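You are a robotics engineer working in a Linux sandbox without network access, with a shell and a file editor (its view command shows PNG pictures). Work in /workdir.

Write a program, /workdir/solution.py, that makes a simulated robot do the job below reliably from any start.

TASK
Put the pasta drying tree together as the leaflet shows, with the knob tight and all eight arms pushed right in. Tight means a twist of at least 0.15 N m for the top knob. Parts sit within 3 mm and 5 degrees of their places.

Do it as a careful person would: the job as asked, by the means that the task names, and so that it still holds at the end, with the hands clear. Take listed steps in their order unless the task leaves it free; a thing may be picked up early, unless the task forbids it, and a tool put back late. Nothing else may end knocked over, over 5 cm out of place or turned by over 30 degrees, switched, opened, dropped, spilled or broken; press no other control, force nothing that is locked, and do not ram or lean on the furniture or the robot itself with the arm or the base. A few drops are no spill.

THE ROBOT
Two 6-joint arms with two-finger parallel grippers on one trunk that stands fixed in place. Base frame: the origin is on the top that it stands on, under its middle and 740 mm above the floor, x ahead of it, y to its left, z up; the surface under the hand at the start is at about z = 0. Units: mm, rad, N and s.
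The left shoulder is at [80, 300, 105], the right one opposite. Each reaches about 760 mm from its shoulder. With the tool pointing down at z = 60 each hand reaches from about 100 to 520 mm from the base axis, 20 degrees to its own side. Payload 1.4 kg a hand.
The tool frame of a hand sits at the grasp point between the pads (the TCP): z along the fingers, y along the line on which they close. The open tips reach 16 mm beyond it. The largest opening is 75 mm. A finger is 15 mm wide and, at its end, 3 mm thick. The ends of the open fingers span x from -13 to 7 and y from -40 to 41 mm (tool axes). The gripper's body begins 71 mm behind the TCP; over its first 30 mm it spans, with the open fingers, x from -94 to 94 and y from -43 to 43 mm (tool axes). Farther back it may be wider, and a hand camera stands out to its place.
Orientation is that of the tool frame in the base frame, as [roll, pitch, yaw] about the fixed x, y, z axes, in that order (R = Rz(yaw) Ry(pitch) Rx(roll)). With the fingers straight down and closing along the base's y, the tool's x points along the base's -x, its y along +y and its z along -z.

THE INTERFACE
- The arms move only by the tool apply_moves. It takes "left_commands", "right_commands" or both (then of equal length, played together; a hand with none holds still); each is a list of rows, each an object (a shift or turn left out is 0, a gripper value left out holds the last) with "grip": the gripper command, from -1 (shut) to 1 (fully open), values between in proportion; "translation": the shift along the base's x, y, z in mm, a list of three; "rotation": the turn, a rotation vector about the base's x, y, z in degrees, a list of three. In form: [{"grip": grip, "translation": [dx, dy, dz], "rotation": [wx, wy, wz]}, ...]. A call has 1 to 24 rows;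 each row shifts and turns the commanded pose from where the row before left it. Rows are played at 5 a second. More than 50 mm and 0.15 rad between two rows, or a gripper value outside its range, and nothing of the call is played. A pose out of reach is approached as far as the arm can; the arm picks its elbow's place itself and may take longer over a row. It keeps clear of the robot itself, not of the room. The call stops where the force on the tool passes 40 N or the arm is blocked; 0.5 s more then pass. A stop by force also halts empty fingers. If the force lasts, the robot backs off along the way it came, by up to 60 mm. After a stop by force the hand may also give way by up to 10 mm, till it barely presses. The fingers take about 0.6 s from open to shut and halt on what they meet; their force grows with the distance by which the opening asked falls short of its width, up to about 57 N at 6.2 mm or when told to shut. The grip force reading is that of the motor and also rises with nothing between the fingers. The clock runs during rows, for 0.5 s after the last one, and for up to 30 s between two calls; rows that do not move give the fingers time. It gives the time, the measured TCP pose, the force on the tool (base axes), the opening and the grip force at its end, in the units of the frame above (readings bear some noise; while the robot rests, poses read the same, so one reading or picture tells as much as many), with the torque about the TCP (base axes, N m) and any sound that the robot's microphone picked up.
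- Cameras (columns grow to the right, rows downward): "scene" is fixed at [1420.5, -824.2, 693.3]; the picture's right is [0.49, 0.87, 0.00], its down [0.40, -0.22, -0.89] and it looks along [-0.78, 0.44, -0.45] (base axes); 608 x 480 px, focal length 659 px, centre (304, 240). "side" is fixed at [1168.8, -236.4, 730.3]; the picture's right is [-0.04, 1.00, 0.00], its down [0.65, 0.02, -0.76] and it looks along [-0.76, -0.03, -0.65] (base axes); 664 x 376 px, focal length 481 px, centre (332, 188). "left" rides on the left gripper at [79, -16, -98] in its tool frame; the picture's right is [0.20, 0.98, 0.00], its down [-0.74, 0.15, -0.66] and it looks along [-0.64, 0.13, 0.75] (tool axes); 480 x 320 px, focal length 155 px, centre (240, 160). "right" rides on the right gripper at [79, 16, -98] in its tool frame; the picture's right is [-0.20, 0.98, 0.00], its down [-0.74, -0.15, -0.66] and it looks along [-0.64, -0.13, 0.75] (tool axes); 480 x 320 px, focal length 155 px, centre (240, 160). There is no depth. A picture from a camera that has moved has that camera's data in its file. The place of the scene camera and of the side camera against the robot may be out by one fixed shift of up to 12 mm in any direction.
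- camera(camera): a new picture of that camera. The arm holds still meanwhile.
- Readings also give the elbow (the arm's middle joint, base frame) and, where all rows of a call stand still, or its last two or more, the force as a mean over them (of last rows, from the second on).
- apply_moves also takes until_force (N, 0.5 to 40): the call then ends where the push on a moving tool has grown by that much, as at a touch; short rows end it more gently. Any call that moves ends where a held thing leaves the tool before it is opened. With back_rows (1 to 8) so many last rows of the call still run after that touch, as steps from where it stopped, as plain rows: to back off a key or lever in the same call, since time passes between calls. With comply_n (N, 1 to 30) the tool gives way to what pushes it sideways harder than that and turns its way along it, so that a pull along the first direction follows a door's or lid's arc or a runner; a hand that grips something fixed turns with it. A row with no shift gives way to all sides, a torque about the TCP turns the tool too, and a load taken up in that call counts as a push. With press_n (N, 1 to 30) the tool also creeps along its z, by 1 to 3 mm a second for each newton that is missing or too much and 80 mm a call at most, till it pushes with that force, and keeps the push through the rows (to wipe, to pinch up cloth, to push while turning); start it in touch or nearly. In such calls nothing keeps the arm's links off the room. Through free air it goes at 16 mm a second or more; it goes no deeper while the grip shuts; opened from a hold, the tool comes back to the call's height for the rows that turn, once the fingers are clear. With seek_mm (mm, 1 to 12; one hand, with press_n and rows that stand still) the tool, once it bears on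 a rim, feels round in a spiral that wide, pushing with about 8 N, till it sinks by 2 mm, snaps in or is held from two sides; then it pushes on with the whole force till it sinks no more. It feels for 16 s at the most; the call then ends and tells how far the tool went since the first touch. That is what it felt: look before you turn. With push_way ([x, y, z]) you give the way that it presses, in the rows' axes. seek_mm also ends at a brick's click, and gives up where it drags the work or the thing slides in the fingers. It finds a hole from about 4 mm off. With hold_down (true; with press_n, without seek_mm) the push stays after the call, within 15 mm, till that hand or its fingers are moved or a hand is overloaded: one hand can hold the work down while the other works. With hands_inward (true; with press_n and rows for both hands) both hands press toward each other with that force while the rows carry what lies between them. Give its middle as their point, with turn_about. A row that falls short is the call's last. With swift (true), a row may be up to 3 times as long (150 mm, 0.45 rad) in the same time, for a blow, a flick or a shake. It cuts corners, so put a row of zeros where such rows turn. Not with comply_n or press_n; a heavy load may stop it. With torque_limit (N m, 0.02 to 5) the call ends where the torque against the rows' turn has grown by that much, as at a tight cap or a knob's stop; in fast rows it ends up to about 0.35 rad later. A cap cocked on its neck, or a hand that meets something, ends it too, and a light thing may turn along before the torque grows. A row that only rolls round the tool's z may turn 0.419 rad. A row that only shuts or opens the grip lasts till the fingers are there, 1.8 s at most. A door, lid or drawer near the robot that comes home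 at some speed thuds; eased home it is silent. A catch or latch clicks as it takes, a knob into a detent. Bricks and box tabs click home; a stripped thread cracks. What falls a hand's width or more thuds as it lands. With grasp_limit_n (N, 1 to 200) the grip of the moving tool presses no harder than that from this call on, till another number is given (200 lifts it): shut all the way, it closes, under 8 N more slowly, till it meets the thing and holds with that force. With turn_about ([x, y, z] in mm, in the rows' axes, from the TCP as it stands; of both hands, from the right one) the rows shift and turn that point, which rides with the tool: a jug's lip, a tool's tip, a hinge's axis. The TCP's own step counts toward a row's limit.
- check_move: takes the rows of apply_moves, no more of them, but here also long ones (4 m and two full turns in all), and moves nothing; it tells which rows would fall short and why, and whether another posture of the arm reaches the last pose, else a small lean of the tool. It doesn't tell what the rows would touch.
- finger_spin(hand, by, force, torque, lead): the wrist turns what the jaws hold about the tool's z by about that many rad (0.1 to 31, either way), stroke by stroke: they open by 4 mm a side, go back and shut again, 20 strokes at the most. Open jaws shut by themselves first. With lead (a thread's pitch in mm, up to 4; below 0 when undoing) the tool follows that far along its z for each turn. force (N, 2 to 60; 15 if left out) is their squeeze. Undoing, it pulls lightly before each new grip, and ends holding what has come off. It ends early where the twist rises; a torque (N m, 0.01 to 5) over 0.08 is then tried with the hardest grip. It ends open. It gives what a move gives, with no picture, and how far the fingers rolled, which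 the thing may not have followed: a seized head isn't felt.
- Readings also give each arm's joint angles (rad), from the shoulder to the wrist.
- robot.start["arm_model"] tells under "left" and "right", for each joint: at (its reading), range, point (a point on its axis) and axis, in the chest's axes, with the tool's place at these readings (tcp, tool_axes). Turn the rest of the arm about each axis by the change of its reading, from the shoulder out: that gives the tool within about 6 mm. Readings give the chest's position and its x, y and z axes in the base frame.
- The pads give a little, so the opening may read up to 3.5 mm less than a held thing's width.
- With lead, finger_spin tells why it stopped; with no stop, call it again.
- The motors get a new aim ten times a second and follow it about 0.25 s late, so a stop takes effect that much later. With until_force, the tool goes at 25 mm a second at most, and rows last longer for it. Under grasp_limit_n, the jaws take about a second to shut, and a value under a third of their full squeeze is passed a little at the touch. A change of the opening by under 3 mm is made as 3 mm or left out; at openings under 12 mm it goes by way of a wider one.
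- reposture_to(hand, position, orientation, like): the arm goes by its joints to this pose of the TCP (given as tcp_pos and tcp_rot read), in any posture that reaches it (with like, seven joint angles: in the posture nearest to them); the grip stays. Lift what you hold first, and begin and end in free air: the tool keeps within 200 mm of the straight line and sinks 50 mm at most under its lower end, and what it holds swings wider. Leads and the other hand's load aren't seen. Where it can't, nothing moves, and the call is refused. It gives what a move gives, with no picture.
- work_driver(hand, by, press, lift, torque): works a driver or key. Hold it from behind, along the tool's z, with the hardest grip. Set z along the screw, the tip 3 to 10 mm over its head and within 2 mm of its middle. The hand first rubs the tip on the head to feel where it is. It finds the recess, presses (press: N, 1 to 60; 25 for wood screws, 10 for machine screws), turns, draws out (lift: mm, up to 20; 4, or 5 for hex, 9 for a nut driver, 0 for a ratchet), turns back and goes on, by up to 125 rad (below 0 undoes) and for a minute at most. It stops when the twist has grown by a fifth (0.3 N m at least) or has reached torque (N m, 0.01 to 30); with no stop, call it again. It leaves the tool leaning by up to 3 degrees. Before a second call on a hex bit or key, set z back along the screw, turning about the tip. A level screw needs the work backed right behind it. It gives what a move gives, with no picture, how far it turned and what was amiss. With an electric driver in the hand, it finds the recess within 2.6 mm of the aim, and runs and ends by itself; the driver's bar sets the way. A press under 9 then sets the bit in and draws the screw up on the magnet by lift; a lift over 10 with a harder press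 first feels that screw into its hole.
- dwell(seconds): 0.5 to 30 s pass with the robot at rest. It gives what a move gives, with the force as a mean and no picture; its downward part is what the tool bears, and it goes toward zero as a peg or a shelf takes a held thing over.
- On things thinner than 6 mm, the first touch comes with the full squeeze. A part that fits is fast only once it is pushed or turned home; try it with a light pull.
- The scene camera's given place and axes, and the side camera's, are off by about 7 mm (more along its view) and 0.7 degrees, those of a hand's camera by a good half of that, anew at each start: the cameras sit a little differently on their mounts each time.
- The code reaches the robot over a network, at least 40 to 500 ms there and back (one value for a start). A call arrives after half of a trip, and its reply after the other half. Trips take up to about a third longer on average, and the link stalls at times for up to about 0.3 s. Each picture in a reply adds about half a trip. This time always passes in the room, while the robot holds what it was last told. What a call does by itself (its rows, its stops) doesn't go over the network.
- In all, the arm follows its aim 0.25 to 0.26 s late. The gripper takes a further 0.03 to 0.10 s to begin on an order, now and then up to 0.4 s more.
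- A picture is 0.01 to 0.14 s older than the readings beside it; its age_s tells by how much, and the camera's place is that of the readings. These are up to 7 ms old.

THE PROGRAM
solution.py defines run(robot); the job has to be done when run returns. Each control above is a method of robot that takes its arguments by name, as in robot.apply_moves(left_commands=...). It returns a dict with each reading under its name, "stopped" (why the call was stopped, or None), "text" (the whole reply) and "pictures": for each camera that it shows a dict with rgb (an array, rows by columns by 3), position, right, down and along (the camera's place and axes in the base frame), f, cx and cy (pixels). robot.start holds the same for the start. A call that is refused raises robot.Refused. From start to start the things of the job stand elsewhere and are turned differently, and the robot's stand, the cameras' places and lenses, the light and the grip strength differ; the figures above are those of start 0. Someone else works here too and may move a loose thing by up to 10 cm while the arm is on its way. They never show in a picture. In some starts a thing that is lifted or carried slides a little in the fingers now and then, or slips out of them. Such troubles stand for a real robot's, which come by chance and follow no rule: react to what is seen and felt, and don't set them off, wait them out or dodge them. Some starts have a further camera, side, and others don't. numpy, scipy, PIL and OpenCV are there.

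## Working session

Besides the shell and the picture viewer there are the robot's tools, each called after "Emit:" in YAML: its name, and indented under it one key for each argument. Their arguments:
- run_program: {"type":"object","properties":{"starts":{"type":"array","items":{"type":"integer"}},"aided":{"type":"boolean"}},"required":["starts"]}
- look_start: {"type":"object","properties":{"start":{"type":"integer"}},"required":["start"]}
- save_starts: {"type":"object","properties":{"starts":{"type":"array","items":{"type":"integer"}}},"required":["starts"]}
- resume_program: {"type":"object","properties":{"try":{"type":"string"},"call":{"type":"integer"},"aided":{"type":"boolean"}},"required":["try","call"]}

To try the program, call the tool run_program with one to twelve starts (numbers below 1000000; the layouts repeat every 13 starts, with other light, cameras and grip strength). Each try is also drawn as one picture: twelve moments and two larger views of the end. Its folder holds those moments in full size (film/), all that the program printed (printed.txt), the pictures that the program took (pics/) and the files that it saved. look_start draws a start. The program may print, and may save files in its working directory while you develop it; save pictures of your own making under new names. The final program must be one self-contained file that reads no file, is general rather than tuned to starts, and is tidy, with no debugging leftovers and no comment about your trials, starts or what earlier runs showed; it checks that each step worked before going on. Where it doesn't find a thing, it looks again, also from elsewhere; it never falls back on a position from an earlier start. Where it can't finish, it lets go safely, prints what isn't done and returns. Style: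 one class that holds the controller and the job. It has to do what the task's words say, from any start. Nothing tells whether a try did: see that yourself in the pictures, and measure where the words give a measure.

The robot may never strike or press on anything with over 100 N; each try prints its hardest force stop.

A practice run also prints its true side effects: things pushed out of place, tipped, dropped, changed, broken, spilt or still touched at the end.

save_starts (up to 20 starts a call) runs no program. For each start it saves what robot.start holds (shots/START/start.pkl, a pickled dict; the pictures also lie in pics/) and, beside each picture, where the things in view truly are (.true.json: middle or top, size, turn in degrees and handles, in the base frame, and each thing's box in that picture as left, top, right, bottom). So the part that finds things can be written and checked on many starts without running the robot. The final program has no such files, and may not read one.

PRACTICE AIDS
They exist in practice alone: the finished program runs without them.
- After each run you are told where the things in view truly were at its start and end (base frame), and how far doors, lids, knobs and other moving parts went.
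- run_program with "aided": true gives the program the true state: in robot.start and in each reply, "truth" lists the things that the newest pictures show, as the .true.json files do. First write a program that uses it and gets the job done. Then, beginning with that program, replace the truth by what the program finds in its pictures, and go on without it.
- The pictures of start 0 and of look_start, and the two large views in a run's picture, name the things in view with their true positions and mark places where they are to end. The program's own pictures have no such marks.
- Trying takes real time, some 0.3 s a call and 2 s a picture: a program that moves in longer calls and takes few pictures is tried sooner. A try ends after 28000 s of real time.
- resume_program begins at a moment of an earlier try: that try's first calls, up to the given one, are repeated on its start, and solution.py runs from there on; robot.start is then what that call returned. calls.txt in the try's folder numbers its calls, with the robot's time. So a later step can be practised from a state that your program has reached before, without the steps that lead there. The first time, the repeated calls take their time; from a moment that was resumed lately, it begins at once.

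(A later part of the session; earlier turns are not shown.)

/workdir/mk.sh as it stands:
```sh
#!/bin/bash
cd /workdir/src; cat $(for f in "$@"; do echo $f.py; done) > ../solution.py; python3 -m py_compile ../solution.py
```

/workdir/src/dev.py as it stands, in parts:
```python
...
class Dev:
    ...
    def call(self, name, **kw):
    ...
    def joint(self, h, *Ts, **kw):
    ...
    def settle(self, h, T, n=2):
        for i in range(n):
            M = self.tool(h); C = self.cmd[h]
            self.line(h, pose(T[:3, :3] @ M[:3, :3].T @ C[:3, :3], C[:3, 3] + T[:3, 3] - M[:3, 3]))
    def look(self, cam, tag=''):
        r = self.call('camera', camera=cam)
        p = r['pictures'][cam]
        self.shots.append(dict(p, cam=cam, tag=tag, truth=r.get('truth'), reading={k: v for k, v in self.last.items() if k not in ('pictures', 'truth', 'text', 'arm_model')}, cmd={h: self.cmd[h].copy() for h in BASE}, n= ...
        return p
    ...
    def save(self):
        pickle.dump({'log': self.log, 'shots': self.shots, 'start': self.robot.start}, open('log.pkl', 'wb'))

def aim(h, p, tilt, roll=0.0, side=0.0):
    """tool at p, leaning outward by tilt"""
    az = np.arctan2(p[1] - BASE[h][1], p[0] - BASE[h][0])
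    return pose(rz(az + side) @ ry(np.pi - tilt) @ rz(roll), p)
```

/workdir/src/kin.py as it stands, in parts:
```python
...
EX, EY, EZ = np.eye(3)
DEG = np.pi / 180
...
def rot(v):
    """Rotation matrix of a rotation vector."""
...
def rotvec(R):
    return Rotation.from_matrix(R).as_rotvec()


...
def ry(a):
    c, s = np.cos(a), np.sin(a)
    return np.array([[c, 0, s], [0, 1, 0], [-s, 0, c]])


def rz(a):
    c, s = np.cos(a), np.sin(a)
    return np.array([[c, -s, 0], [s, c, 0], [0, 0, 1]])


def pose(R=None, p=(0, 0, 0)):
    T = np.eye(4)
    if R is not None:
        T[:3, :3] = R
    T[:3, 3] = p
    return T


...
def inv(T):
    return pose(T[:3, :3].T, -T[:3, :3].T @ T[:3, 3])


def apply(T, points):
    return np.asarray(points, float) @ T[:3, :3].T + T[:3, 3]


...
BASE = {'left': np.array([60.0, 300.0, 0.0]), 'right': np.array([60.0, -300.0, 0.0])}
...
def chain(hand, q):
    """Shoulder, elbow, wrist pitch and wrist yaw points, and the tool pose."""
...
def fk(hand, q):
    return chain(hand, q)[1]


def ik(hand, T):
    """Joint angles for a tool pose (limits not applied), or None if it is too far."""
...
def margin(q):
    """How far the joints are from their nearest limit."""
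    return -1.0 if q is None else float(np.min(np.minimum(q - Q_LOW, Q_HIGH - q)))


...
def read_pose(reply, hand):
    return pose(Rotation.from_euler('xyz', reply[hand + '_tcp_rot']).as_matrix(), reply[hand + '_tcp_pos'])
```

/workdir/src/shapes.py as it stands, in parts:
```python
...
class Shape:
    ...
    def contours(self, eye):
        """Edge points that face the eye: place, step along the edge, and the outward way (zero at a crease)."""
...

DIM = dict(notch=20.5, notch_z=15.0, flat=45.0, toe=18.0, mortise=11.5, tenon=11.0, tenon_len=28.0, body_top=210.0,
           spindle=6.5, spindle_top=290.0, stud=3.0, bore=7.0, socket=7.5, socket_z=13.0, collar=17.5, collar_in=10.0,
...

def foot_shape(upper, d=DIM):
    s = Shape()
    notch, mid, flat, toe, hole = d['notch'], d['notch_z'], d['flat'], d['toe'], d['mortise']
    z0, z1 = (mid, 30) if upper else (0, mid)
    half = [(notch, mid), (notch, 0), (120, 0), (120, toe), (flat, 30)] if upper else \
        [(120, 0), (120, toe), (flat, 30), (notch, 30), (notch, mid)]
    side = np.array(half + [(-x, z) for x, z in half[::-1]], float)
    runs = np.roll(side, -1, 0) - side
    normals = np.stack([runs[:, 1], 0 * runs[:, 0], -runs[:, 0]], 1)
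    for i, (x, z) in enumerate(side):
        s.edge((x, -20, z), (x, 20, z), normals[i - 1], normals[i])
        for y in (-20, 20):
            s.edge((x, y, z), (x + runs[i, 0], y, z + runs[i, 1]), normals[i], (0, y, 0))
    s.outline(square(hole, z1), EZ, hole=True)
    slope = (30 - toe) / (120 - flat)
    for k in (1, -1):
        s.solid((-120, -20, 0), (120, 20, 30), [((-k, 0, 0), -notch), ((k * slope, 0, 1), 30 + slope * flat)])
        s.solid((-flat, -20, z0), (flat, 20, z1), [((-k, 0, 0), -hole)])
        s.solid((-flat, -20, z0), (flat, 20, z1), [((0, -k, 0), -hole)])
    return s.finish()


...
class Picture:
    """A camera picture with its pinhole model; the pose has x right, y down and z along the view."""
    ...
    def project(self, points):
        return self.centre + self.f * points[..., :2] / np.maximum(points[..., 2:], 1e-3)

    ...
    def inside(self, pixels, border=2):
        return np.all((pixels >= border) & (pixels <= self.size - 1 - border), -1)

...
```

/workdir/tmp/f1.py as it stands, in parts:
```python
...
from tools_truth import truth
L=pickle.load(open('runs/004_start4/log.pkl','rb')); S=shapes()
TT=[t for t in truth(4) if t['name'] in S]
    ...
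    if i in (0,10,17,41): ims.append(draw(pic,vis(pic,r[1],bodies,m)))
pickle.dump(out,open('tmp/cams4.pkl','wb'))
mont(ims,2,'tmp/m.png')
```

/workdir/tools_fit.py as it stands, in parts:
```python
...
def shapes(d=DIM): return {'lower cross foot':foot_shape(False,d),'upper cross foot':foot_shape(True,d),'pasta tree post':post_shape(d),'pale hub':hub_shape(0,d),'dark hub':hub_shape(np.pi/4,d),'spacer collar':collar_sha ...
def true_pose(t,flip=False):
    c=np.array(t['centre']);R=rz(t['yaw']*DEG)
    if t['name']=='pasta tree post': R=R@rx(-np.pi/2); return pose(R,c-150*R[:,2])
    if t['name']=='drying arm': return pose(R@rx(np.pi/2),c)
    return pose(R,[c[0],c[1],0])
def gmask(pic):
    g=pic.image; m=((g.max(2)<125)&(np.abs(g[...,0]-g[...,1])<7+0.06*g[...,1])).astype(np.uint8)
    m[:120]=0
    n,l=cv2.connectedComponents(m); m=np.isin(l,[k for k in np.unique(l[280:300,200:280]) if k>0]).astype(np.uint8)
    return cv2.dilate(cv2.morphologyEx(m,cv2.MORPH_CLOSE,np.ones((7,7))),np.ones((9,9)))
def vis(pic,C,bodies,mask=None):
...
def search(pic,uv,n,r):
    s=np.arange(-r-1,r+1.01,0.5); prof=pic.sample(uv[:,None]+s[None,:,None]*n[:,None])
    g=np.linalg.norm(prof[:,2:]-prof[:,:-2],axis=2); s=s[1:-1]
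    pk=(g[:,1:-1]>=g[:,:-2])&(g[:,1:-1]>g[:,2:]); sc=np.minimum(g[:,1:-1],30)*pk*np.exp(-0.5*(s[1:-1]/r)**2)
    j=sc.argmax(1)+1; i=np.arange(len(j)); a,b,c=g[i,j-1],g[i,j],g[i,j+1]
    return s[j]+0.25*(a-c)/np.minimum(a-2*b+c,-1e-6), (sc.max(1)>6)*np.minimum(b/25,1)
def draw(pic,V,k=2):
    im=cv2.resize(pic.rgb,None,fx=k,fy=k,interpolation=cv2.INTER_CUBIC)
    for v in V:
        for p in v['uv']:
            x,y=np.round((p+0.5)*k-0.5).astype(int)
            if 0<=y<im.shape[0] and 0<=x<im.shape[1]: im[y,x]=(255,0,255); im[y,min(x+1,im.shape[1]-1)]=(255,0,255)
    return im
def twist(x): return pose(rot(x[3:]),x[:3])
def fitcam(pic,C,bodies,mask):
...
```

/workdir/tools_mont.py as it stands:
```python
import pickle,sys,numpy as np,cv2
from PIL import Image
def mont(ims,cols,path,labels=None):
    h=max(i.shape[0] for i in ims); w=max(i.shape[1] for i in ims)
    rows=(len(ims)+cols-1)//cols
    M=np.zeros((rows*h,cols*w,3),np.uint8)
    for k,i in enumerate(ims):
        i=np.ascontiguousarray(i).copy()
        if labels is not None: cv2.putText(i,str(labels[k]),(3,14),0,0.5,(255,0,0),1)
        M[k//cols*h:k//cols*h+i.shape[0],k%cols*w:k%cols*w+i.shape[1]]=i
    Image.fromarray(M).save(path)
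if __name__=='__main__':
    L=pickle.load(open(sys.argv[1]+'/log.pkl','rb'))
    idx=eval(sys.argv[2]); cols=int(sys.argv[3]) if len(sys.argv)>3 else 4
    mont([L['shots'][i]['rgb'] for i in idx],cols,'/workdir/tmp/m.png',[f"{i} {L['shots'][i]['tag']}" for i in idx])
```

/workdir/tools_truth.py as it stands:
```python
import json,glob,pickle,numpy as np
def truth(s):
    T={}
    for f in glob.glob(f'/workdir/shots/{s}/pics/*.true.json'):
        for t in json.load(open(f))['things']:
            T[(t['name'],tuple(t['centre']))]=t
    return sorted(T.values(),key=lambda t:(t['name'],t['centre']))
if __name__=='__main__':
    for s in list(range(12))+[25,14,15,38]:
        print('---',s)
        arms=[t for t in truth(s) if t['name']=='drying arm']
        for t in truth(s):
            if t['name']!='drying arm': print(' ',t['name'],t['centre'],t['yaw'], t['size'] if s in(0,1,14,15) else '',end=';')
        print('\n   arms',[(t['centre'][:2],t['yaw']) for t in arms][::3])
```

View /workdir/tmp/m.png

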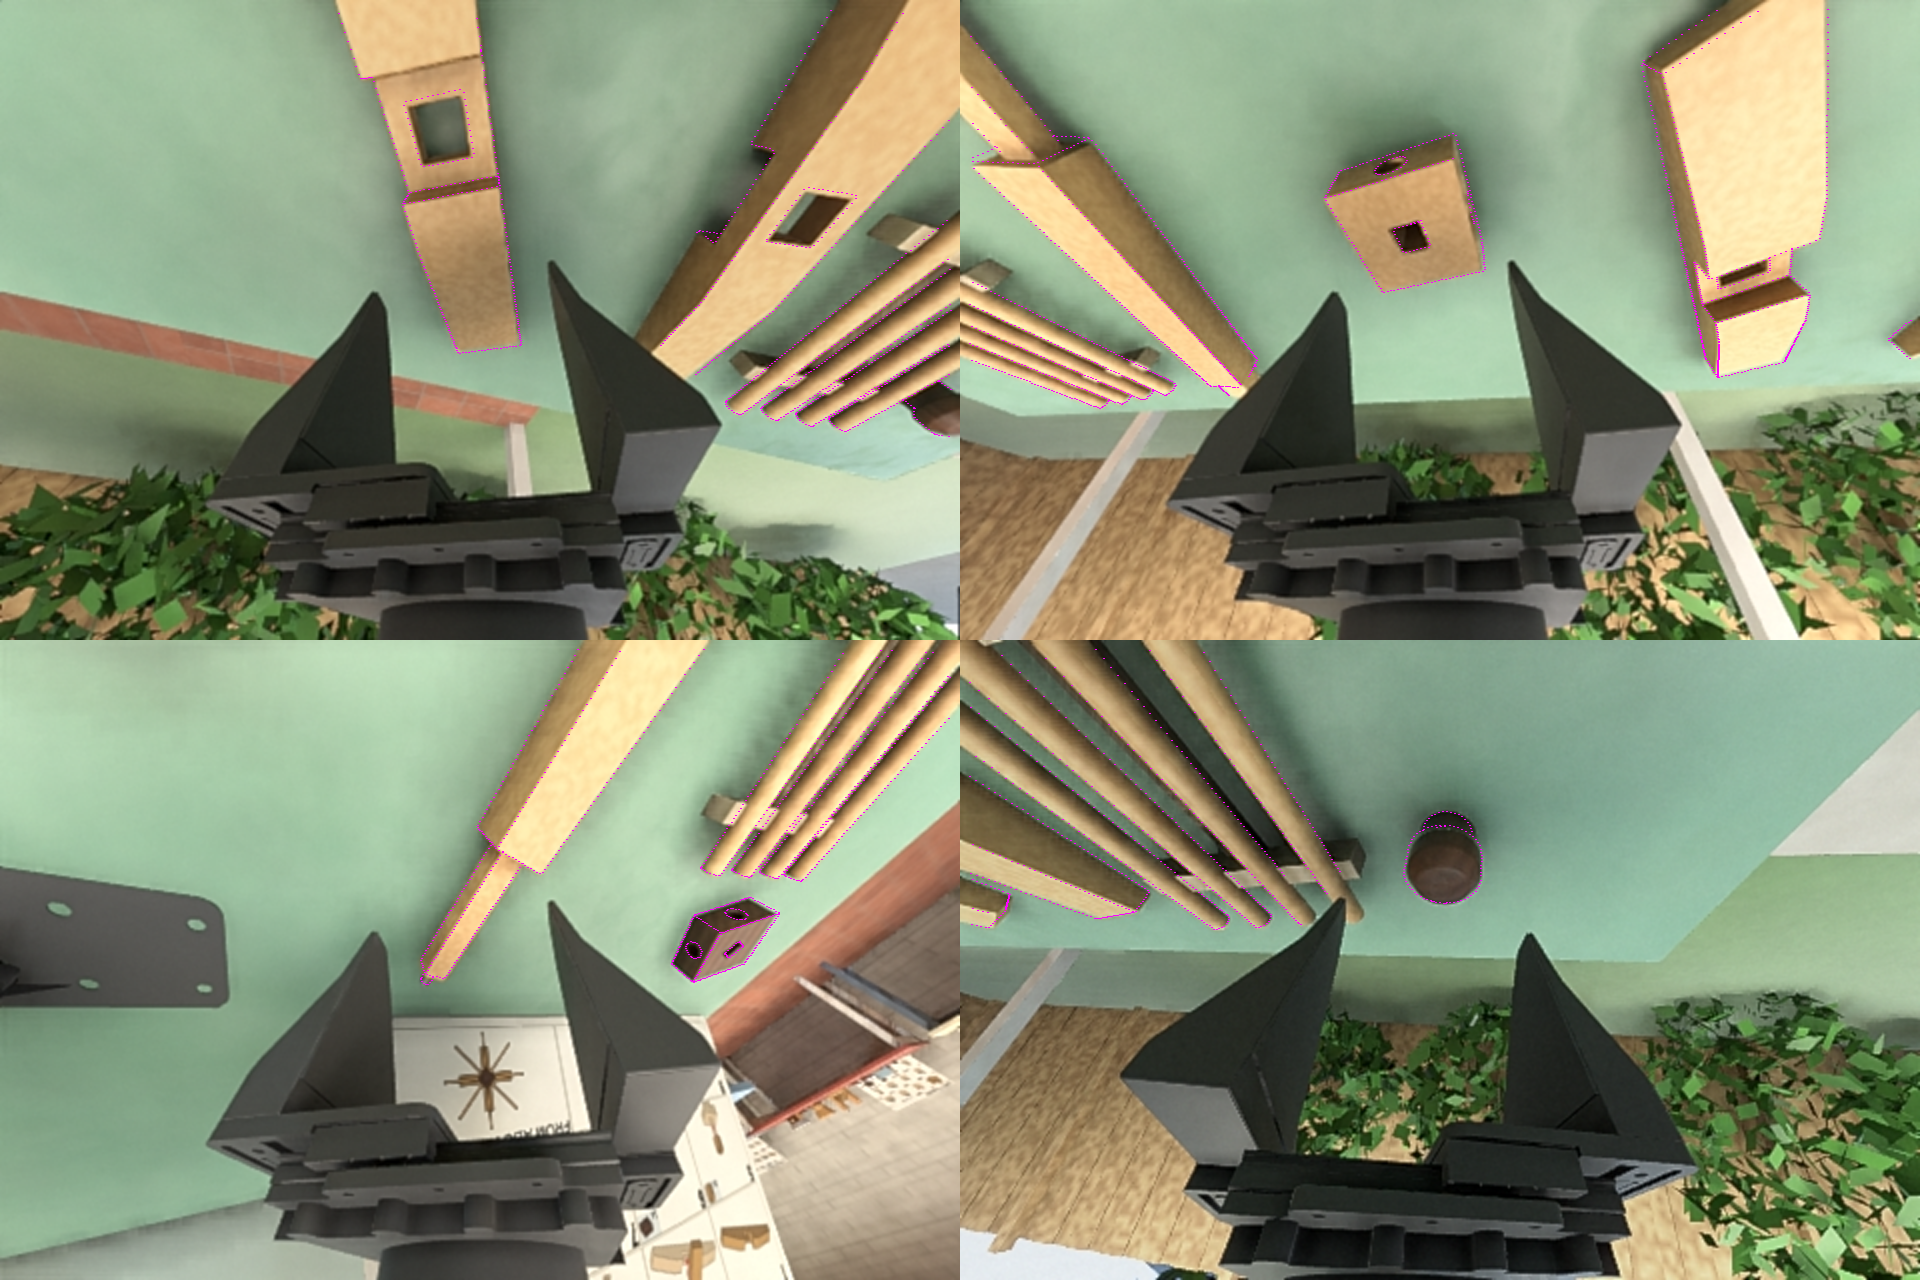

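```bash
cd /workdir; cat > tools_ba.py <<'E'
exec(open('/workdir/tools_fit.py').read())
def ba(pics,cams,masks,names,poses,d,keys,rs=(5,4,3,3,2,2,2),cam_prior=None,free6=()):
    d=dict(d); nb=len(names); nk=len(keys); N=nk+6*nb+6*len(pics); T0=[T.copy() for T in poses]; poses=list(poses); cams=list(cams)
    for r in rs:
        S=shapes(d); Sk=[shapes({**d,k:d[k]+1e-4}) for k in keys]
        H=np.zeros((N,N)); g=np.zeros(N); bodies=[(S[n],T) for n,T in zip(names,poses)]; st=[]
        for ci,(pic,C,m) in enumerate(zip(pics,cams,masks)):
            V=vis(pic,C,bodies,m)
            for b,v in enumerate(V):
                if len(v['uv'])<5: continue
                uv,n=v['uv'],v['n']; e,w=search(pic,uv,n,r); T=poses[b]; M=inv(C)@T; X=apply(M,v['P']); W=apply(T,v['P'])
                f=lambda X2: np.sum((pic.project(X2)-uv)*n,1)/1e-4
                J=[]; eye=apply(inv(T),C[:3,3])
                for s2 in Sk:
                    P2=s2[names[b]].contours(eye)[0]
                    J.append(f(apply(M,P2[v['ok']])) if len(P2)==len(v['ok']) else 0*e)
                for u in np.eye(6): J.append(f(apply(inv(C),(W-T[:3,3])@rot(1e-4*u[3:]).T+T[:3,3]+1e-4*u[:3])))
                for u in np.eye(6): J.append(f(apply(inv(twist(1e-4*u)),X)))
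                J=np.array(J).T; ww=w*v['L'].clip(0,2)/(1+(e/(r/3))**2)**2*0.5
                idx=np.r_[0:nk,nk+6*b:nk+6*b+6,nk+6*nb+6*ci:nk+6*nb+6*ci+6]
                H[np.ix_(idx,idx)]+=J.T@(J*ww[:,None]); g[idx]+=J.T@(ww*e); st.append(e[(w>0.5)&(np.abs(e)<1.5)])
        H+=np.diag([0.1]*nk+[0]*6*nb+([0.01]*3+[10]*3)*len(pics))
        for b in range(nb):
            w=np.array([10,10,1e4 if names[b]!='drying arm' else 10,1e8,1e8,4e4]); 
            if b in free6: w=np.array([.1]*3+[100]*3)
            i=nk+6*b; H[i:i+6,i:i+6]+=np.diag(w)
            g[i:i+6]+=w*np.r_[T0[b][:3,3]-poses[b][:3,3],rotvec(T0[b][:3,:3]@poses[b][:3,:3].T)]
        x=np.linalg.solve(H,g)
        for j,k in enumerate(keys): d[k]+=x[j]
        for b in range(nb):
            u=x[nk+6*b:nk+6*b+6]; poses[b]=pose(rot(u[3:])@poses[b][:3,:3],poses[b][:3,3]+u[:3])
        for ci in range(len(pics)): cams[ci]=cams[ci]@twist(x[nk+6*nb+6*ci:][:6])
        print(r,'rms',np.sqrt(np.mean(np.concatenate(st)**2)).round(3),flush=True)
    Cv=np.linalg.inv(H); sd=np.sqrt(np.diag(Cv))
    print({k:f'{d[k]:.2f}~{sd[j]:.2f}' for j,k in enumerate(keys)})
    return d,poses,cams,[Cv[nk+6*nb+6*i:nk+6*nb+6*i+6,nk+6*nb+6*i:nk+6*nb+6*i+6] for i in range(len(pics))]
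E
cat > tmp/f2.py <<'E'
exec(open('/workdir/tools_ba.py').read())
from tools_truth import truth
L=pickle.load(open('runs/004_start4/log.pkl','rb')); S=shapes()
TT=[t for t in truth(4) if t['name'] in S]
out=pickle.load(open('tmp/cams4.pkl','rb')); idx=[i for i in out if i<52 and i not in (40,44)]
pics=[Picture(L['shots'][i]) for i in idx]; masks=[gmask(p) for p in pics]
names=[t['name'] for t in TT]
d=dict(DIM,tenon_len=30,spindle_top=292)
d,poses,cams,cov=ba(pics,[out[i] for i in idx],masks,names,[true_pose(t) for t in TT],d,list(DIM),rs=(6,5,4,3,3,2,2,2,2))
pickle.dump((idx,d,poses,cams,cov),open('tmp/ba4.pkl','wb'))
for t,T in zip(TT,poses): print(t['name'],np.round(T[:3,3]-true_pose(t)[:3,3],2),end='; ')
S=shapes(d); bodies=[(S[n],T) for n,T in zip(names,poses)]
ims=[]
for i,u,v,r in [(0,222,65,45),(7,213,62,62),(10,222,108,48),(45,261,60,42),(42,243,105,30),(21,222,195,35),(17,225,140,45),(14,398,185,45)]:
    j=idx.index(i); k=440/(2*r); im=draw(pics[j],vis(pics[j],cams[j],bodies,masks[j]),k)
    ims.append(im[int((v-r)*k):int((v+r)*k),int((u-r)*k):int((u+r)*k)])
mont(ims,4,'tmp/m.png')
E
time ./py tmp/f2.py
```

```text
6 rms 0.508
5 rms 0.427
4 rms 0.417
3 rms 0.411
3 rms 0.403
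2 rms 0.401
2 rms 0.4
2 rms 0.398
2 rms 0.396
{'notch': '20.51~0.07', 'notch_z': '14.84~0.12', 'flat': '43.45~0.44', 'toe': '15.85~0.08', 'mortise': '10.32~0.06', 'tenon': '9.82~0.11', 'tenon_len': '28.06~0.34', 'body_top': '208.45~0.27', 'spindle': '6.76~0.04', 'spindle_top': '290.52~0.40', 'stud': '2.93~0.31', 'bore': '7.25~0.08', 'socket': '5.86~0.15', 'socket_z': '14.27~0.21', 'collar': '17.91~0.06', 'collar_in': '10.07~0.08', 'neck': '13.62~0.15', 'neck_top': '10.79~0.71', 'head': '16.70~0.10', 'head_lo': '16.93~0.60', 'head_hi': '26.35~0.38', 'crown': '8.68~0.47', 'dowel': '6.03~0.02'}
dark hub [-0.26 -0.25 -0.  ]; drying arm [-0.   -0.13  0.31]; drying arm [-0.12  0.15 -0.14]; drying arm [-0.21  0.18 -0.11]; drying arm [ 0.03 -0.23  0.18]; drying arm [-0.27  0.2  -0.05]; drying arm [-0.26  0.25  0.  ]; drying arm [ 0.03 -0.18  0.37]; drying arm [0.21 0.06 0.03]; lower cross foot [0.23 0.22 0.  ]; pale hub [ 0.28 -0.39 -0.  ]; pasta tree post [-0.18 -0.71 -0.  ]; spacer collar [-0.12  0.14  0.  ]; top knob [0.43 0.22 0.  ]; upper cross foot [0.21 0.46 0.  ]; 
real	0m17.507s
user	0m17.184s
sys	0m0.368s
```

View /workdir/tmp/m.png

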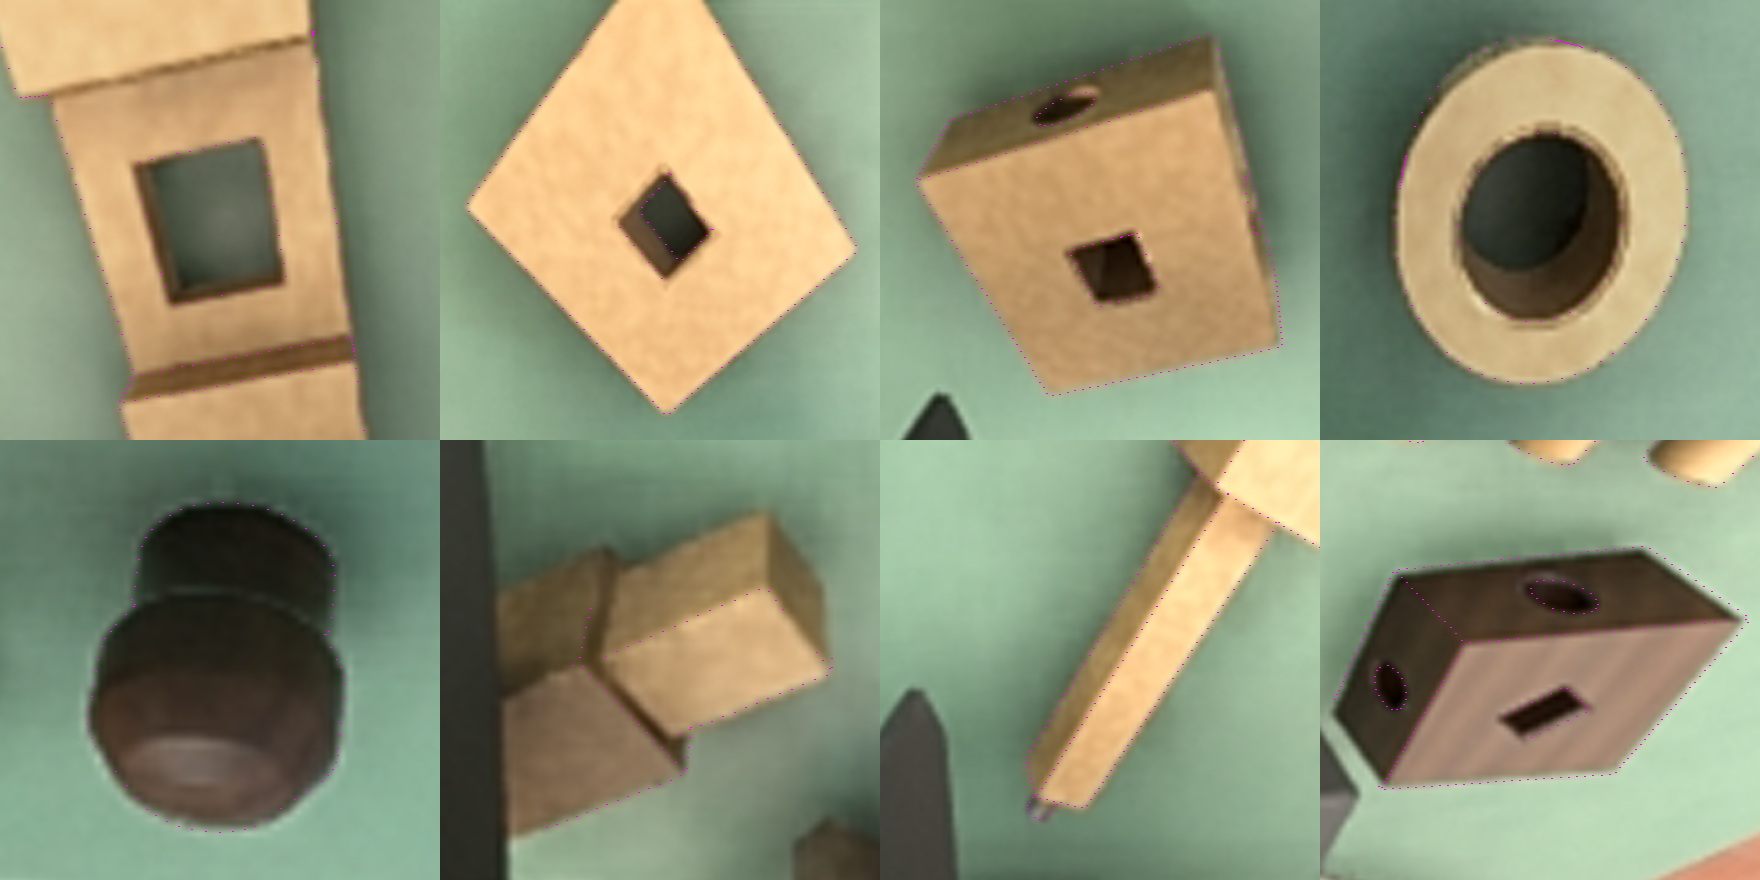

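```bash
cd /workdir; python3 - <<'E'
import re
s=open('src/shapes.py').read()
a=s.index('DIM = dict'); b=s.index('def foot_shape')
s=s[:a]+'''DIM = dict(notch=20.5, notch_z=15.0, flat=44.0, toe=16.0, mortise=10.4, tenon=10.0, tenon_len=28.0, body_top=208.0,
           spindle=6.9, spindle_top=290.0, stud=3.0, bore=7.3, socket=6.5, socket_z=13.0, collar=17.9, collar_in=10.2,
           neck=13.7, neck_top=11.5, head=16.8, head_lo=17.0, head_hi=27.0, crown=9.0, dowel=6.0)


'''+s[b:]
open('src/shapes.py','w').write(s)
E
cat > src/e2.py <<'E'
def run(robot):
    d = Dev(robot)
    rng = np.random.default_rng(3)
    def ok(h, Ts):
        rows = []; A = d.cmd[h]
        for T in Ts:
            rows.append({'translation': (T[:3, 3] - A[:3, 3]).tolist(), 'rotation': (rotvec(T[:3, :3] @ A[:3, :3].T) / DEG).tolist()}); A = T
        r = d.call('check_move', **{h + '_commands': rows})
        return 'fall short' not in r['text']
    try:
        for h in ('right', 'left'):
            home = d.cmd[h].copy(); sg = 1 if h == 'left' else -1
            n = 0
            while n < 22:
                p = np.array([rng.uniform(180, 380), sg * rng.uniform(-60, 200), rng.uniform(70, 330)])
                T = aim(h, p, rng.uniform(0, 85) * DEG, rng.uniform(-110, 110) * DEG, rng.uniform(-50, 50) * DEG)
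                q = ik(h, T)
                if margin(q) < 0.12 or q[2] > 2.5: continue
                C = T @ inv(read_pose(robot.start, h)) @ Picture(robot.start['pictures'][h]).pose
                if C[2, 3] < 110 or C[2, 3] > 330: continue
                pic = Picture(robot.start['pictures'][h])
                X = apply(inv(C), [t['centre'] for t in robot.start['truth'] if 'foot' in t['name'] or 'pale' in t['name']])
                uv = pic.project(X)
                if np.sum((X[:, 2] > 0) & pic.inside(uv, 25) & ((uv[:, 1] < 150) | (abs(uv[:, 0] - 240) > 140))) < 2: continue
                q0 = ik(h, d.cmd[h]); path = [fk(h, q0 + (q - q0) * s) for s in np.linspace(0.1, 1, 10)]
                if min(min(apply(P, [(0, 40, 16), (0, -40, 16), (94, 0, -98)])[:, 2]) for P in path) < 55: continue
                if not ok(h, path): continue
                d.joint(h, T); d.look(h, 'a'); n += 1
                if n % 4 == 0:
                    for sgn in (1, -1):
                        d.joint(h, fk(h, q + sgn * 0.08), T); d.look(h, 'rev')
                    d.settle(h, T, 3); d.look(h, 'set')
            d.joint(h, home)
    finally:
        d.save()
E
./mk.sh kin shapes dev e2
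```

```text
(no output)
```

Emit:
run_program:
  starts: [4,17]
  aided: true

```text
start 4: the program ran to its end; ended at 244 s after 215 calls; force stops 0; side effects: none; picture: runs/005_start4/film.png
truly, at the start (base frame, mm): lower cross foot middle [258.0, -188.0, 15.0], turned 29.0 degrees; upper cross foot middle [237.0, -33.0, 15.0], turned -169.0 degrees; pasta tree post middle [213.0, -524.0, 14.0], turned 80.0 degrees; pale hub middle [210.0, -359.0, 13.0], turned -81.0 degrees; drying arm middle [286.0, -733.0, 18.0], turned 102.0 degrees; drying arm middle [280.0, -701.0, 18.0], turned 102.0 degrees; drying arm middle [273.0, -670.0, 18.0], turned 102.0 degrees; drying arm middle [266.0, -639.0, 18.0], turned 102.0 degrees; dark hub middle [138.0, -751.0, 13.0], turned -150.0 degrees; drying arm middle [276.0, 57.0, 18.0], turned 95.0 degrees; drying arm middle [273.0, 89.0, 18.0], turned 95.0 degrees; drying arm middle [270.0, 121.0, 18.0], turned 95.0 degrees; drying arm middle [267.0, 153.0, 18.0], turned 95.0 degrees; spacer collar middle [104.0, 97.0, 15.0], turned 165.0 degrees; top knob middle [311.0, 218.0, 18.0], turned 149.0 degrees; dowel rest middle [272.0, 104.0, 8.0], turned -175.0 degrees
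truly, at the end (base frame, mm): lower cross foot middle [258.0, -188.0, 15.0], turned 29.0 degrees; upper cross foot middle [237.0, -33.0, 15.0], turned -169.0 degrees; pasta tree post middle [213.0, -524.0, 14.0], turned 80.0 degrees; pale hub middle [210.0, -359.0, 13.0], turned -81.0 degrees; drying arm middle [286.0, -733.0, 18.0], turned 102.0 degrees; drying arm middle [280.0, -701.0, 18.0], turned 102.0 degrees; drying arm middle [273.0, -670.0, 18.0], turned 102.0 degrees; drying arm middle [266.0, -639.0, 18.0], turned 102.0 degrees; dark hub middle [138.0, -751.0, 13.0], turned -150.0 degrees; drying arm middle [276.0, 57.0, 18.0], turned 95.0 degrees; drying arm middle [273.0, 89.0, 18.0], turned 95.0 degrees; drying arm middle [270.0, 121.0, 18.0], turned 95.0 degrees; drying arm middle [267.0, 153.0, 18.0], turned 95.0 degrees; spacer collar middle [104.0, 97.0, 15.0], turned 165.0 degrees; top knob middle [311.0, 218.0, 18.0], turned 149.0 degrees; dowel rest middle [272.0, 104.0, 8.0], turned -175.0 degrees
  | check_move ['every row is in reach']
  | check_move ['every row is in reach']
  | check_move ['every row is in reach']
  | check_move ['every row is in reach']
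  | check_move ['every row is in reach']
  | check_move ['every row is in reach']
  | check_move ['every row is in reach']
  | check_move ['every row is in reach']
  | check_move ['every row is in reach']
  | check_move ['every row is in reach']
  | check_move ['every row is in reach']
  | check_move ['every row is in reach']
  | check_move ['every row is in reach']
  | check_move ['every row is in reach']
  | check_move ['every row is in reach']
  | check_move ['every row is in reach']
  | check_move ['every row is in reach']
  | check_move ['every row is in reach']
  | check_move ['every row is in reach']
  | check_move ['every row is in reach']
  | check_move ['every row is in reach']
  | check_move ['every row is in reach']
  | check_move ['every row is in reach']
  | check_move ['every row is in reach']
  | check_move ['every row is in reach']
  | check_move ['every row is in reach']
  | check_move ['every row is in reach']
  | check_move ['every row is in reach']
  | check_move ['every row is in reach']
  | check_move ['every row is in reach']
  | check_move ['every row is in reach']
  | check_move ['every row is in reach']
  | check_move ['every row is in reach']
  | check_move ['every row is in reach']
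  | check_move ['every row is in reach']
  | check_move ['every row is in reach']
  | check_move ['every row is in reach']
  | check_move ['every row is in reach']
  | check_move ['every row is in reach']
  | check_move ['every row is in reach']
  | check_move ['every row is in reach']
  | check_move ['every row is in reach']
  | check_move ['every row is in reach']
  | check_move ['every row is in reach']

start 17: the program ran to its end; ended at 197 s after 215 calls; force stops 0; side effects: none; picture: runs/005_start17/film.png
truly, at the start (base frame, mm): lower cross foot middle [258.0, -188.0, 15.0], turned 29.0 degrees; upper cross foot middle [237.0, -33.0, 15.0], turned -169.0 degrees; pasta tree post middle [213.0, -524.0, 14.0], turned 80.0 degrees; pale hub middle [210.0, -359.0, 13.0], turned -81.0 degrees; drying arm middle [286.0, -733.0, 18.0], turned 102.0 degrees; drying arm middle [280.0, -701.0, 18.0], turned 102.0 degrees; drying arm middle [273.0, -670.0, 18.0], turned 102.0 degrees; drying arm middle [266.0, -639.0, 18.0], turned 102.0 degrees; dark hub middle [138.0, -751.0, 13.0], turned -150.0 degrees; drying arm middle [276.0, 57.0, 18.0], turned 95.0 degrees; drying arm middle [273.0, 89.0, 18.0], turned 95.0 degrees; drying arm middle [270.0, 121.0, 18.0], turned 95.0 degrees; drying arm middle [267.0, 153.0, 18.0], turned 95.0 degrees; spacer collar middle [104.0, 97.0, 15.0], turned 165.0 degrees; top knob middle [311.0, 218.0, 18.0], turned 149.0 degrees; dowel rest middle [272.0, 104.0, 8.0], turned -175.0 degrees
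truly, at the end (base frame, mm): lower cross foot middle [258.0, -188.0, 15.0], turned 29.0 degrees; upper cross foot middle [237.0, -33.0, 15.0], turned -169.0 degrees; pasta tree post middle [213.0, -524.0, 14.0], turned 80.0 degrees; pale hub middle [210.0, -359.0, 13.0], turned -81.0 degrees; drying arm middle [286.0, -733.0, 18.0], turned 102.0 degrees; drying arm middle [280.0, -701.0, 18.0], turned 102.0 degrees; drying arm middle [273.0, -670.0, 18.0], turned 102.0 degrees; drying arm middle [266.0, -639.0, 18.0], turned 102.0 degrees; dark hub middle [138.0, -751.0, 13.0], turned -150.0 degrees; drying arm middle [276.0, 57.0, 18.0], turned 95.0 degrees; drying arm middle [273.0, 89.0, 18.0], turned 95.0 degrees; drying arm middle [270.0, 121.0, 18.0], turned 95.0 degrees; drying arm middle [267.0, 153.0, 18.0], turned 95.0 degrees; spacer collar middle [104.0, 97.0, 15.0], turned 165.0 degrees; top knob middle [311.0, 218.0, 18.0], turned 149.0 degrees; dowel rest middle [272.0, 104.0, 8.0], turned -175.0 degrees
  | check_move ['every row is in reach']
  | check_move ['every row is in reach']
  | check_move ['every row is in reach']
  | check_move ['every row is in reach']
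  | check_move ['every row is in reach']
  | check_move ['every row is in reach']
  | check_move ['every row is in reach']
  | check_move ['every row is in reach']
  | check_move ['every row is in reach']
  | check_move ['every row is in reach']
  | check_move ['every row is in reach']
  | check_move ['every row is in reach']
  | check_move ['every row is in reach']
  | check_move ['every row is in reach']
  | check_move ['every row is in reach']
  | check_move ['every row is in reach']
  | check_move ['every row is in reach']
  | check_move ['every row is in reach']
  | check_move ['every row is in reach']
  | check_move ['every row is in reach']
  | check_move ['every row is in reach']
  | check_move ['every row is in reach']
  | check_move ['every row is in reach']
  | check_move ['every row is in reach']
  | check_move ['every row is in reach']
  | check_move ['every row is in reach']
  | check_move ['every row is in reach']
  | check_move ['every row is in reach']
  | check_move ['every row is in reach']
  | check_move ['every row is in reach']
  | check_move ['every row is in reach']
  | check_move ['every row is in reach']
  | check_move ['every row is in reach']
  | check_move ['every row is in reach']
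  | check_move ['every row is in reach']
  | check_move ['every row is in reach']
  | check_move ['every row is in reach']
  | check_move ['every row is in reach']
  | check_move ['every row is in reach']
  | check_move ['every row is in reach']
  | check_move ['every row is in reach']
  | check_move ['every row is in reach']
  | check_move ['every row is in reach']
  | check_move ['every row is in reach']
```

```bash
cd /workdir; cat > tmp/f3.py <<'E'
exec(open('/workdir/tools_ba.py').read())
from tools_truth import truth
run=sys.argv[1]
L=pickle.load(open(f'runs/{run}/log.pkl','rb')); S=shapes()
TT=[t for t in truth(4) if t['name'] in S]; names=[t['name'] for t in TT]
poses=pickle.load(open('tmp/ba4.pkl','rb'))[2]
bodies=[(S[n],T) for n,T in zip(names,poses)]
idx=[];cams=[];pics=[];masks=[]
for i,s in enumerate(L['shots']):
    pic=Picture(s); m=gmask(pic); r=fitcam(pic,pic.pose,bodies,m)
    if r and r[0]>0.7: idx.append(i);cams.append(r[1]);pics.append(pic);masks.append(m)
print(len(idx),len(L['shots']))
d,poses,cams,cov=ba(pics,cams,masks,names,poses,DIM,['socket','socket_z','bore','mortise','tenon','spindle'],rs=(3,2,2))
pickle.dump([dict({k:v for k,v in L['shots'][i].items() if k!='rgb'},i=i,true=C,cov=V,read=p.pose) for i,C,V,p in zip(idx,cams,cov,pics)],open(f'tmp/cal_{run}.pkl','wb'))
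E
(./py tmp/f3.py 005_start4 & ./py tmp/f3.py 005_start17; wait)
cat > tmp/f4.py <<'E'
exec(open('/workdir/tools_fit.py').read())
from scipy.optimize import least_squares
np.set_printoptions(precision=2,suppress=True,linewidth=170)
def grav(h,q):
    P,T=chain(h,q); J=[]
    side=rz(q[0])@EY
    axes=np.array([EZ,side,side,side,rz(q[0])@ry(q[1]+q[2]+q[3])@EX,T[:3,2]]); on=np.array([BASE[h],P[0],P[1],P[2],P[3],P[3]])
    ms=[(1,1.4,(P[0]+P[1])/2),(2,1.0,(P[1]+P[2])/2),(3,0.45,(P[2]+P[3])/2),(4,0.4,P[3]),(5,0.7,apply(T,(-35,0,-95)))]
    return np.array([sum(m*9.81e-3*np.cross(c-on[j],-EZ)@axes[j] for l,m,c in ms if l>=j) for j in range(6)])
for run in ('005_start4','005_start17'):
  D=pickle.load(open(f'tmp/cal_{run}.pkl','rb'))
  for h in ('right','left'):
    E=[e for e in D if e['cam']==h]; Tr=[read_pose(e['reading'],h) for e in E]; Q=np.array([ik(h,T) for T in Tr]); G=np.array([grav(h,q) for q in Q])
    Ms=np.array([inv(T)@e['read'] for T,e in zip(Tr,E)]); M=Ms[0]
    lag=np.array([ik(h,e['cmd'][h])-q for e,q in zip(E,Q)])
    W=[np.linalg.cholesky(np.linalg.inv(e['cov']+np.diag([.3**2]*3+[(.1*DEG)**2]*3))).T for e in E]
    def dq(x,mode):
        return x[:6]+(x[12:18]*G if mode>0 else 0)+(x[18:24]*np.tanh(G/0.05) if mode>1 else 0)+(x[24:30]*np.tanh(lag/0.003) if mode>2 else 0)+0*G
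    def errs(x,mode):
        out=[]
        for e,q,dd in zip(E,Q,dq(x,mode)):
            Z=inv(fk(h,q+dd)@M@twist(x[6:12]))@e['true']; out.append(np.r_[Z[:3,3],rotvec(Z[:3,:3])])
        return np.array(out)
    for mode in range(4):
        f=lambda x: np.r_[np.concatenate([w@r for w,r in zip(W,errs(x,mode))]),x[6:9]/4,x[9:12]/0.007,x[12:]/0.05]
        x=least_squares(f,np.zeros(30),loss='soft_l1',f_scale=2).x; r=errs(x,mode)
        print(run,h,mode,'rms mm',np.median(np.abs(r[:,:3]),0)*1.48,'deg',np.median(np.abs(r[:,3:]),0)*1.48/DEG)
    print('  off',x[:6]/DEG,'mount',x[6:9],x[9:12]/DEG,'\n  flex deg/Nm',x[12:18]/DEG,'backl',x[18:24]/DEG,'lag',x[24:30]/DEG, '\n  M sd',Ms[:,:3,3].std(0),Ms[:,:3,3].mean(0),'G',G.mean(0),G.std(0))
    print('  lag deg',lag.mean(0)/DEG,lag.std(0)/DEG)
E
./py tmp/f4.py
```

```text
74 74
3 rms 0.473
74 74
3 rms 0.44
2 rms 0.461
2 rms 0.423
2 rms 0.458
{'socket': '5.83~0.10', 'socket_z': '14.02~0.16', 'bore': '7.22~0.11', 'mortise': '10.29~0.03', 'tenon': '9.88~0.15', 'spindle': '6.92~0.10'}
2 rms 0.422
{'socket': '6.41~0.12', 'socket_z': '13.40~0.18', 'bore': '7.07~0.12', 'mortise': '10.28~0.03', 'tenon': '9.75~0.15', 'spindle': '7.17~0.09'}
005_start4 right 0 rms mm [3.21 1.1  1.99] deg [0.52 0.96 0.99]
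005_start4 right 1 rms mm [2.95 1.   1.96] deg [0.47 0.91 1.02]
005_start4 right 2 rms mm [2.91 0.99 1.88] deg [0.44 0.95 1.03]
005_start4 right 3 rms mm [1.92 1.15 1.82] deg [0.3  0.6  0.43]
  off [-0.27  0.29 -1.57  1.06  0.23 -0.94] mount [ 8.13 -0.13 -1.7 ] [ 0.98 -0.11 -0.28] 
  flex deg/Nm [-0.    0.04  0.23  0.43 -5.32  5.92] backl [-0.    0.   -0.   -0.55  0.78 -0.6 ] lag [-0.04 -0.09 -0.08  0.51  0.49  0.89] 
  M sd [1.3  3.23 1.8 ] [ 78.42  15.83 -97.42] G [ 0.    3.87  5.55  0.58 -0.03 -0.02] [0.   2.01 0.28 0.34 0.12 0.02]
  lag deg [ 0.17 -0.01 -0.03 -0.05 -0.01  0.01] [0.49 0.77 1.1  1.5  1.36 2.05]
005_start4 left 0 rms mm [4.38 3.32 3.21] deg [0.47 0.99 0.95]
005_start4 left 1 rms mm [4.01 3.13 3.35] deg [0.49 0.88 1.08]
005_start4 left 2 rms mm [4.22 3.07 3.22] deg [0.53 0.88 1.14]
005_start4 left 3 rms mm [3.83 2.87 2.88] deg [0.5  0.5  0.82]
  off [-0.92  0.22  1.69  0.08 -0.87 -1.99] mount [2.61 0.94 2.3 ] [ 0.71 -0.79 -0.81] 
  flex deg/Nm [ 0.    0.02 -0.3  -0.2  -1.7  -8.63] backl [-0.   -0.    0.   -0.84  0.21 -0.23] lag [-0.06  0.04 -0.01  0.37  0.45  0.58] 
  M sd [1.35 2.66 1.43] [ 77.93 -16.32 -98.39] G [ 0.    3.94  5.56  0.76 -0.02 -0.01] [0.   2.43 0.35 0.36 0.11 0.03]
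  lag deg [-0.14 -0.03  0.06 -0.12 -0.03  0.01] [0.51 0.77 1.   1.75 1.52 1.64]
005_start17 right 0 rms mm [1.74 1.09 1.15] deg [0.43 0.5  0.48]
005_start17 right 1 rms mm [1.42 1.05 1.2 ] deg [0.36 0.52 0.51]
005_start17 right 2 rms mm [1.36 1.03 1.21] deg [0.34 0.55 0.49]
005_start17 right 3 rms mm [1.08 0.98 1.39] deg [0.23 0.48 0.4 ]
  off [-0.18  0.42 -2.21  0.61  0.29 -1.23] mount [-1.81  1.03 -7.45] [0.21 0.36 0.37] 
  flex deg/Nm [-0.    0.    0.37  0.24 -2.5   4.38] backl [-0.   -0.    0.   -0.11  0.35 -0.13] lag [-0.15  0.04  0.    0.31  0.16  0.34] 
  M sd [1.   1.95 1.4 ] [ 78.74  15.89 -97.75] G [ 0.    3.87  5.55  0.58 -0.03 -0.02] [0.   2.02 0.28 0.34 0.12 0.02]
  lag deg [ 0.15  0.07 -0.06 -0.07 -0.06  0.  ] [0.5  0.84 1.1  1.49 1.4  2.13]
005_start17 left 0 rms mm [3.3  3.87 1.7 ] deg [0.38 0.5  0.84]
005_start17 left 1 rms mm [3.36 3.37 2.17] deg [0.46 0.41 0.62]
005_start17 left 2 rms mm [3.45 3.34 2.01] deg [0.46 0.39 0.6 ]
005_start17 left 3 rms mm [2.54 2.96 2.35] deg [0.4  0.36 0.55]
  off [-0.84 -0.08  0.32 -0.39 -0.73 -1.3 ] mount [ 4.14 -4.25 -0.78] [ 0.56 -0.04 -0.14] 
  flex deg/Nm [ 0.    0.07 -0.08 -0.03 -1.36 -7.6 ] backl [ 0.   -0.04 -0.   -0.16  0.27 -0.07] lag [-0.02  0.05  0.02  0.19  0.23  0.27] 
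  M sd [0.97 1.55 0.88] [ 78.43 -16.27 -98.73] G [ 0.    3.95  5.56  0.76 -0.02 -0.01] [0.   2.43 0.35 0.36 0.11 0.03]
  lag deg [-0.13 -0.15  0.07 -0.09 -0.08  0.03] [0.46 0.73 0.99 1.68 1.53 1.57]
```

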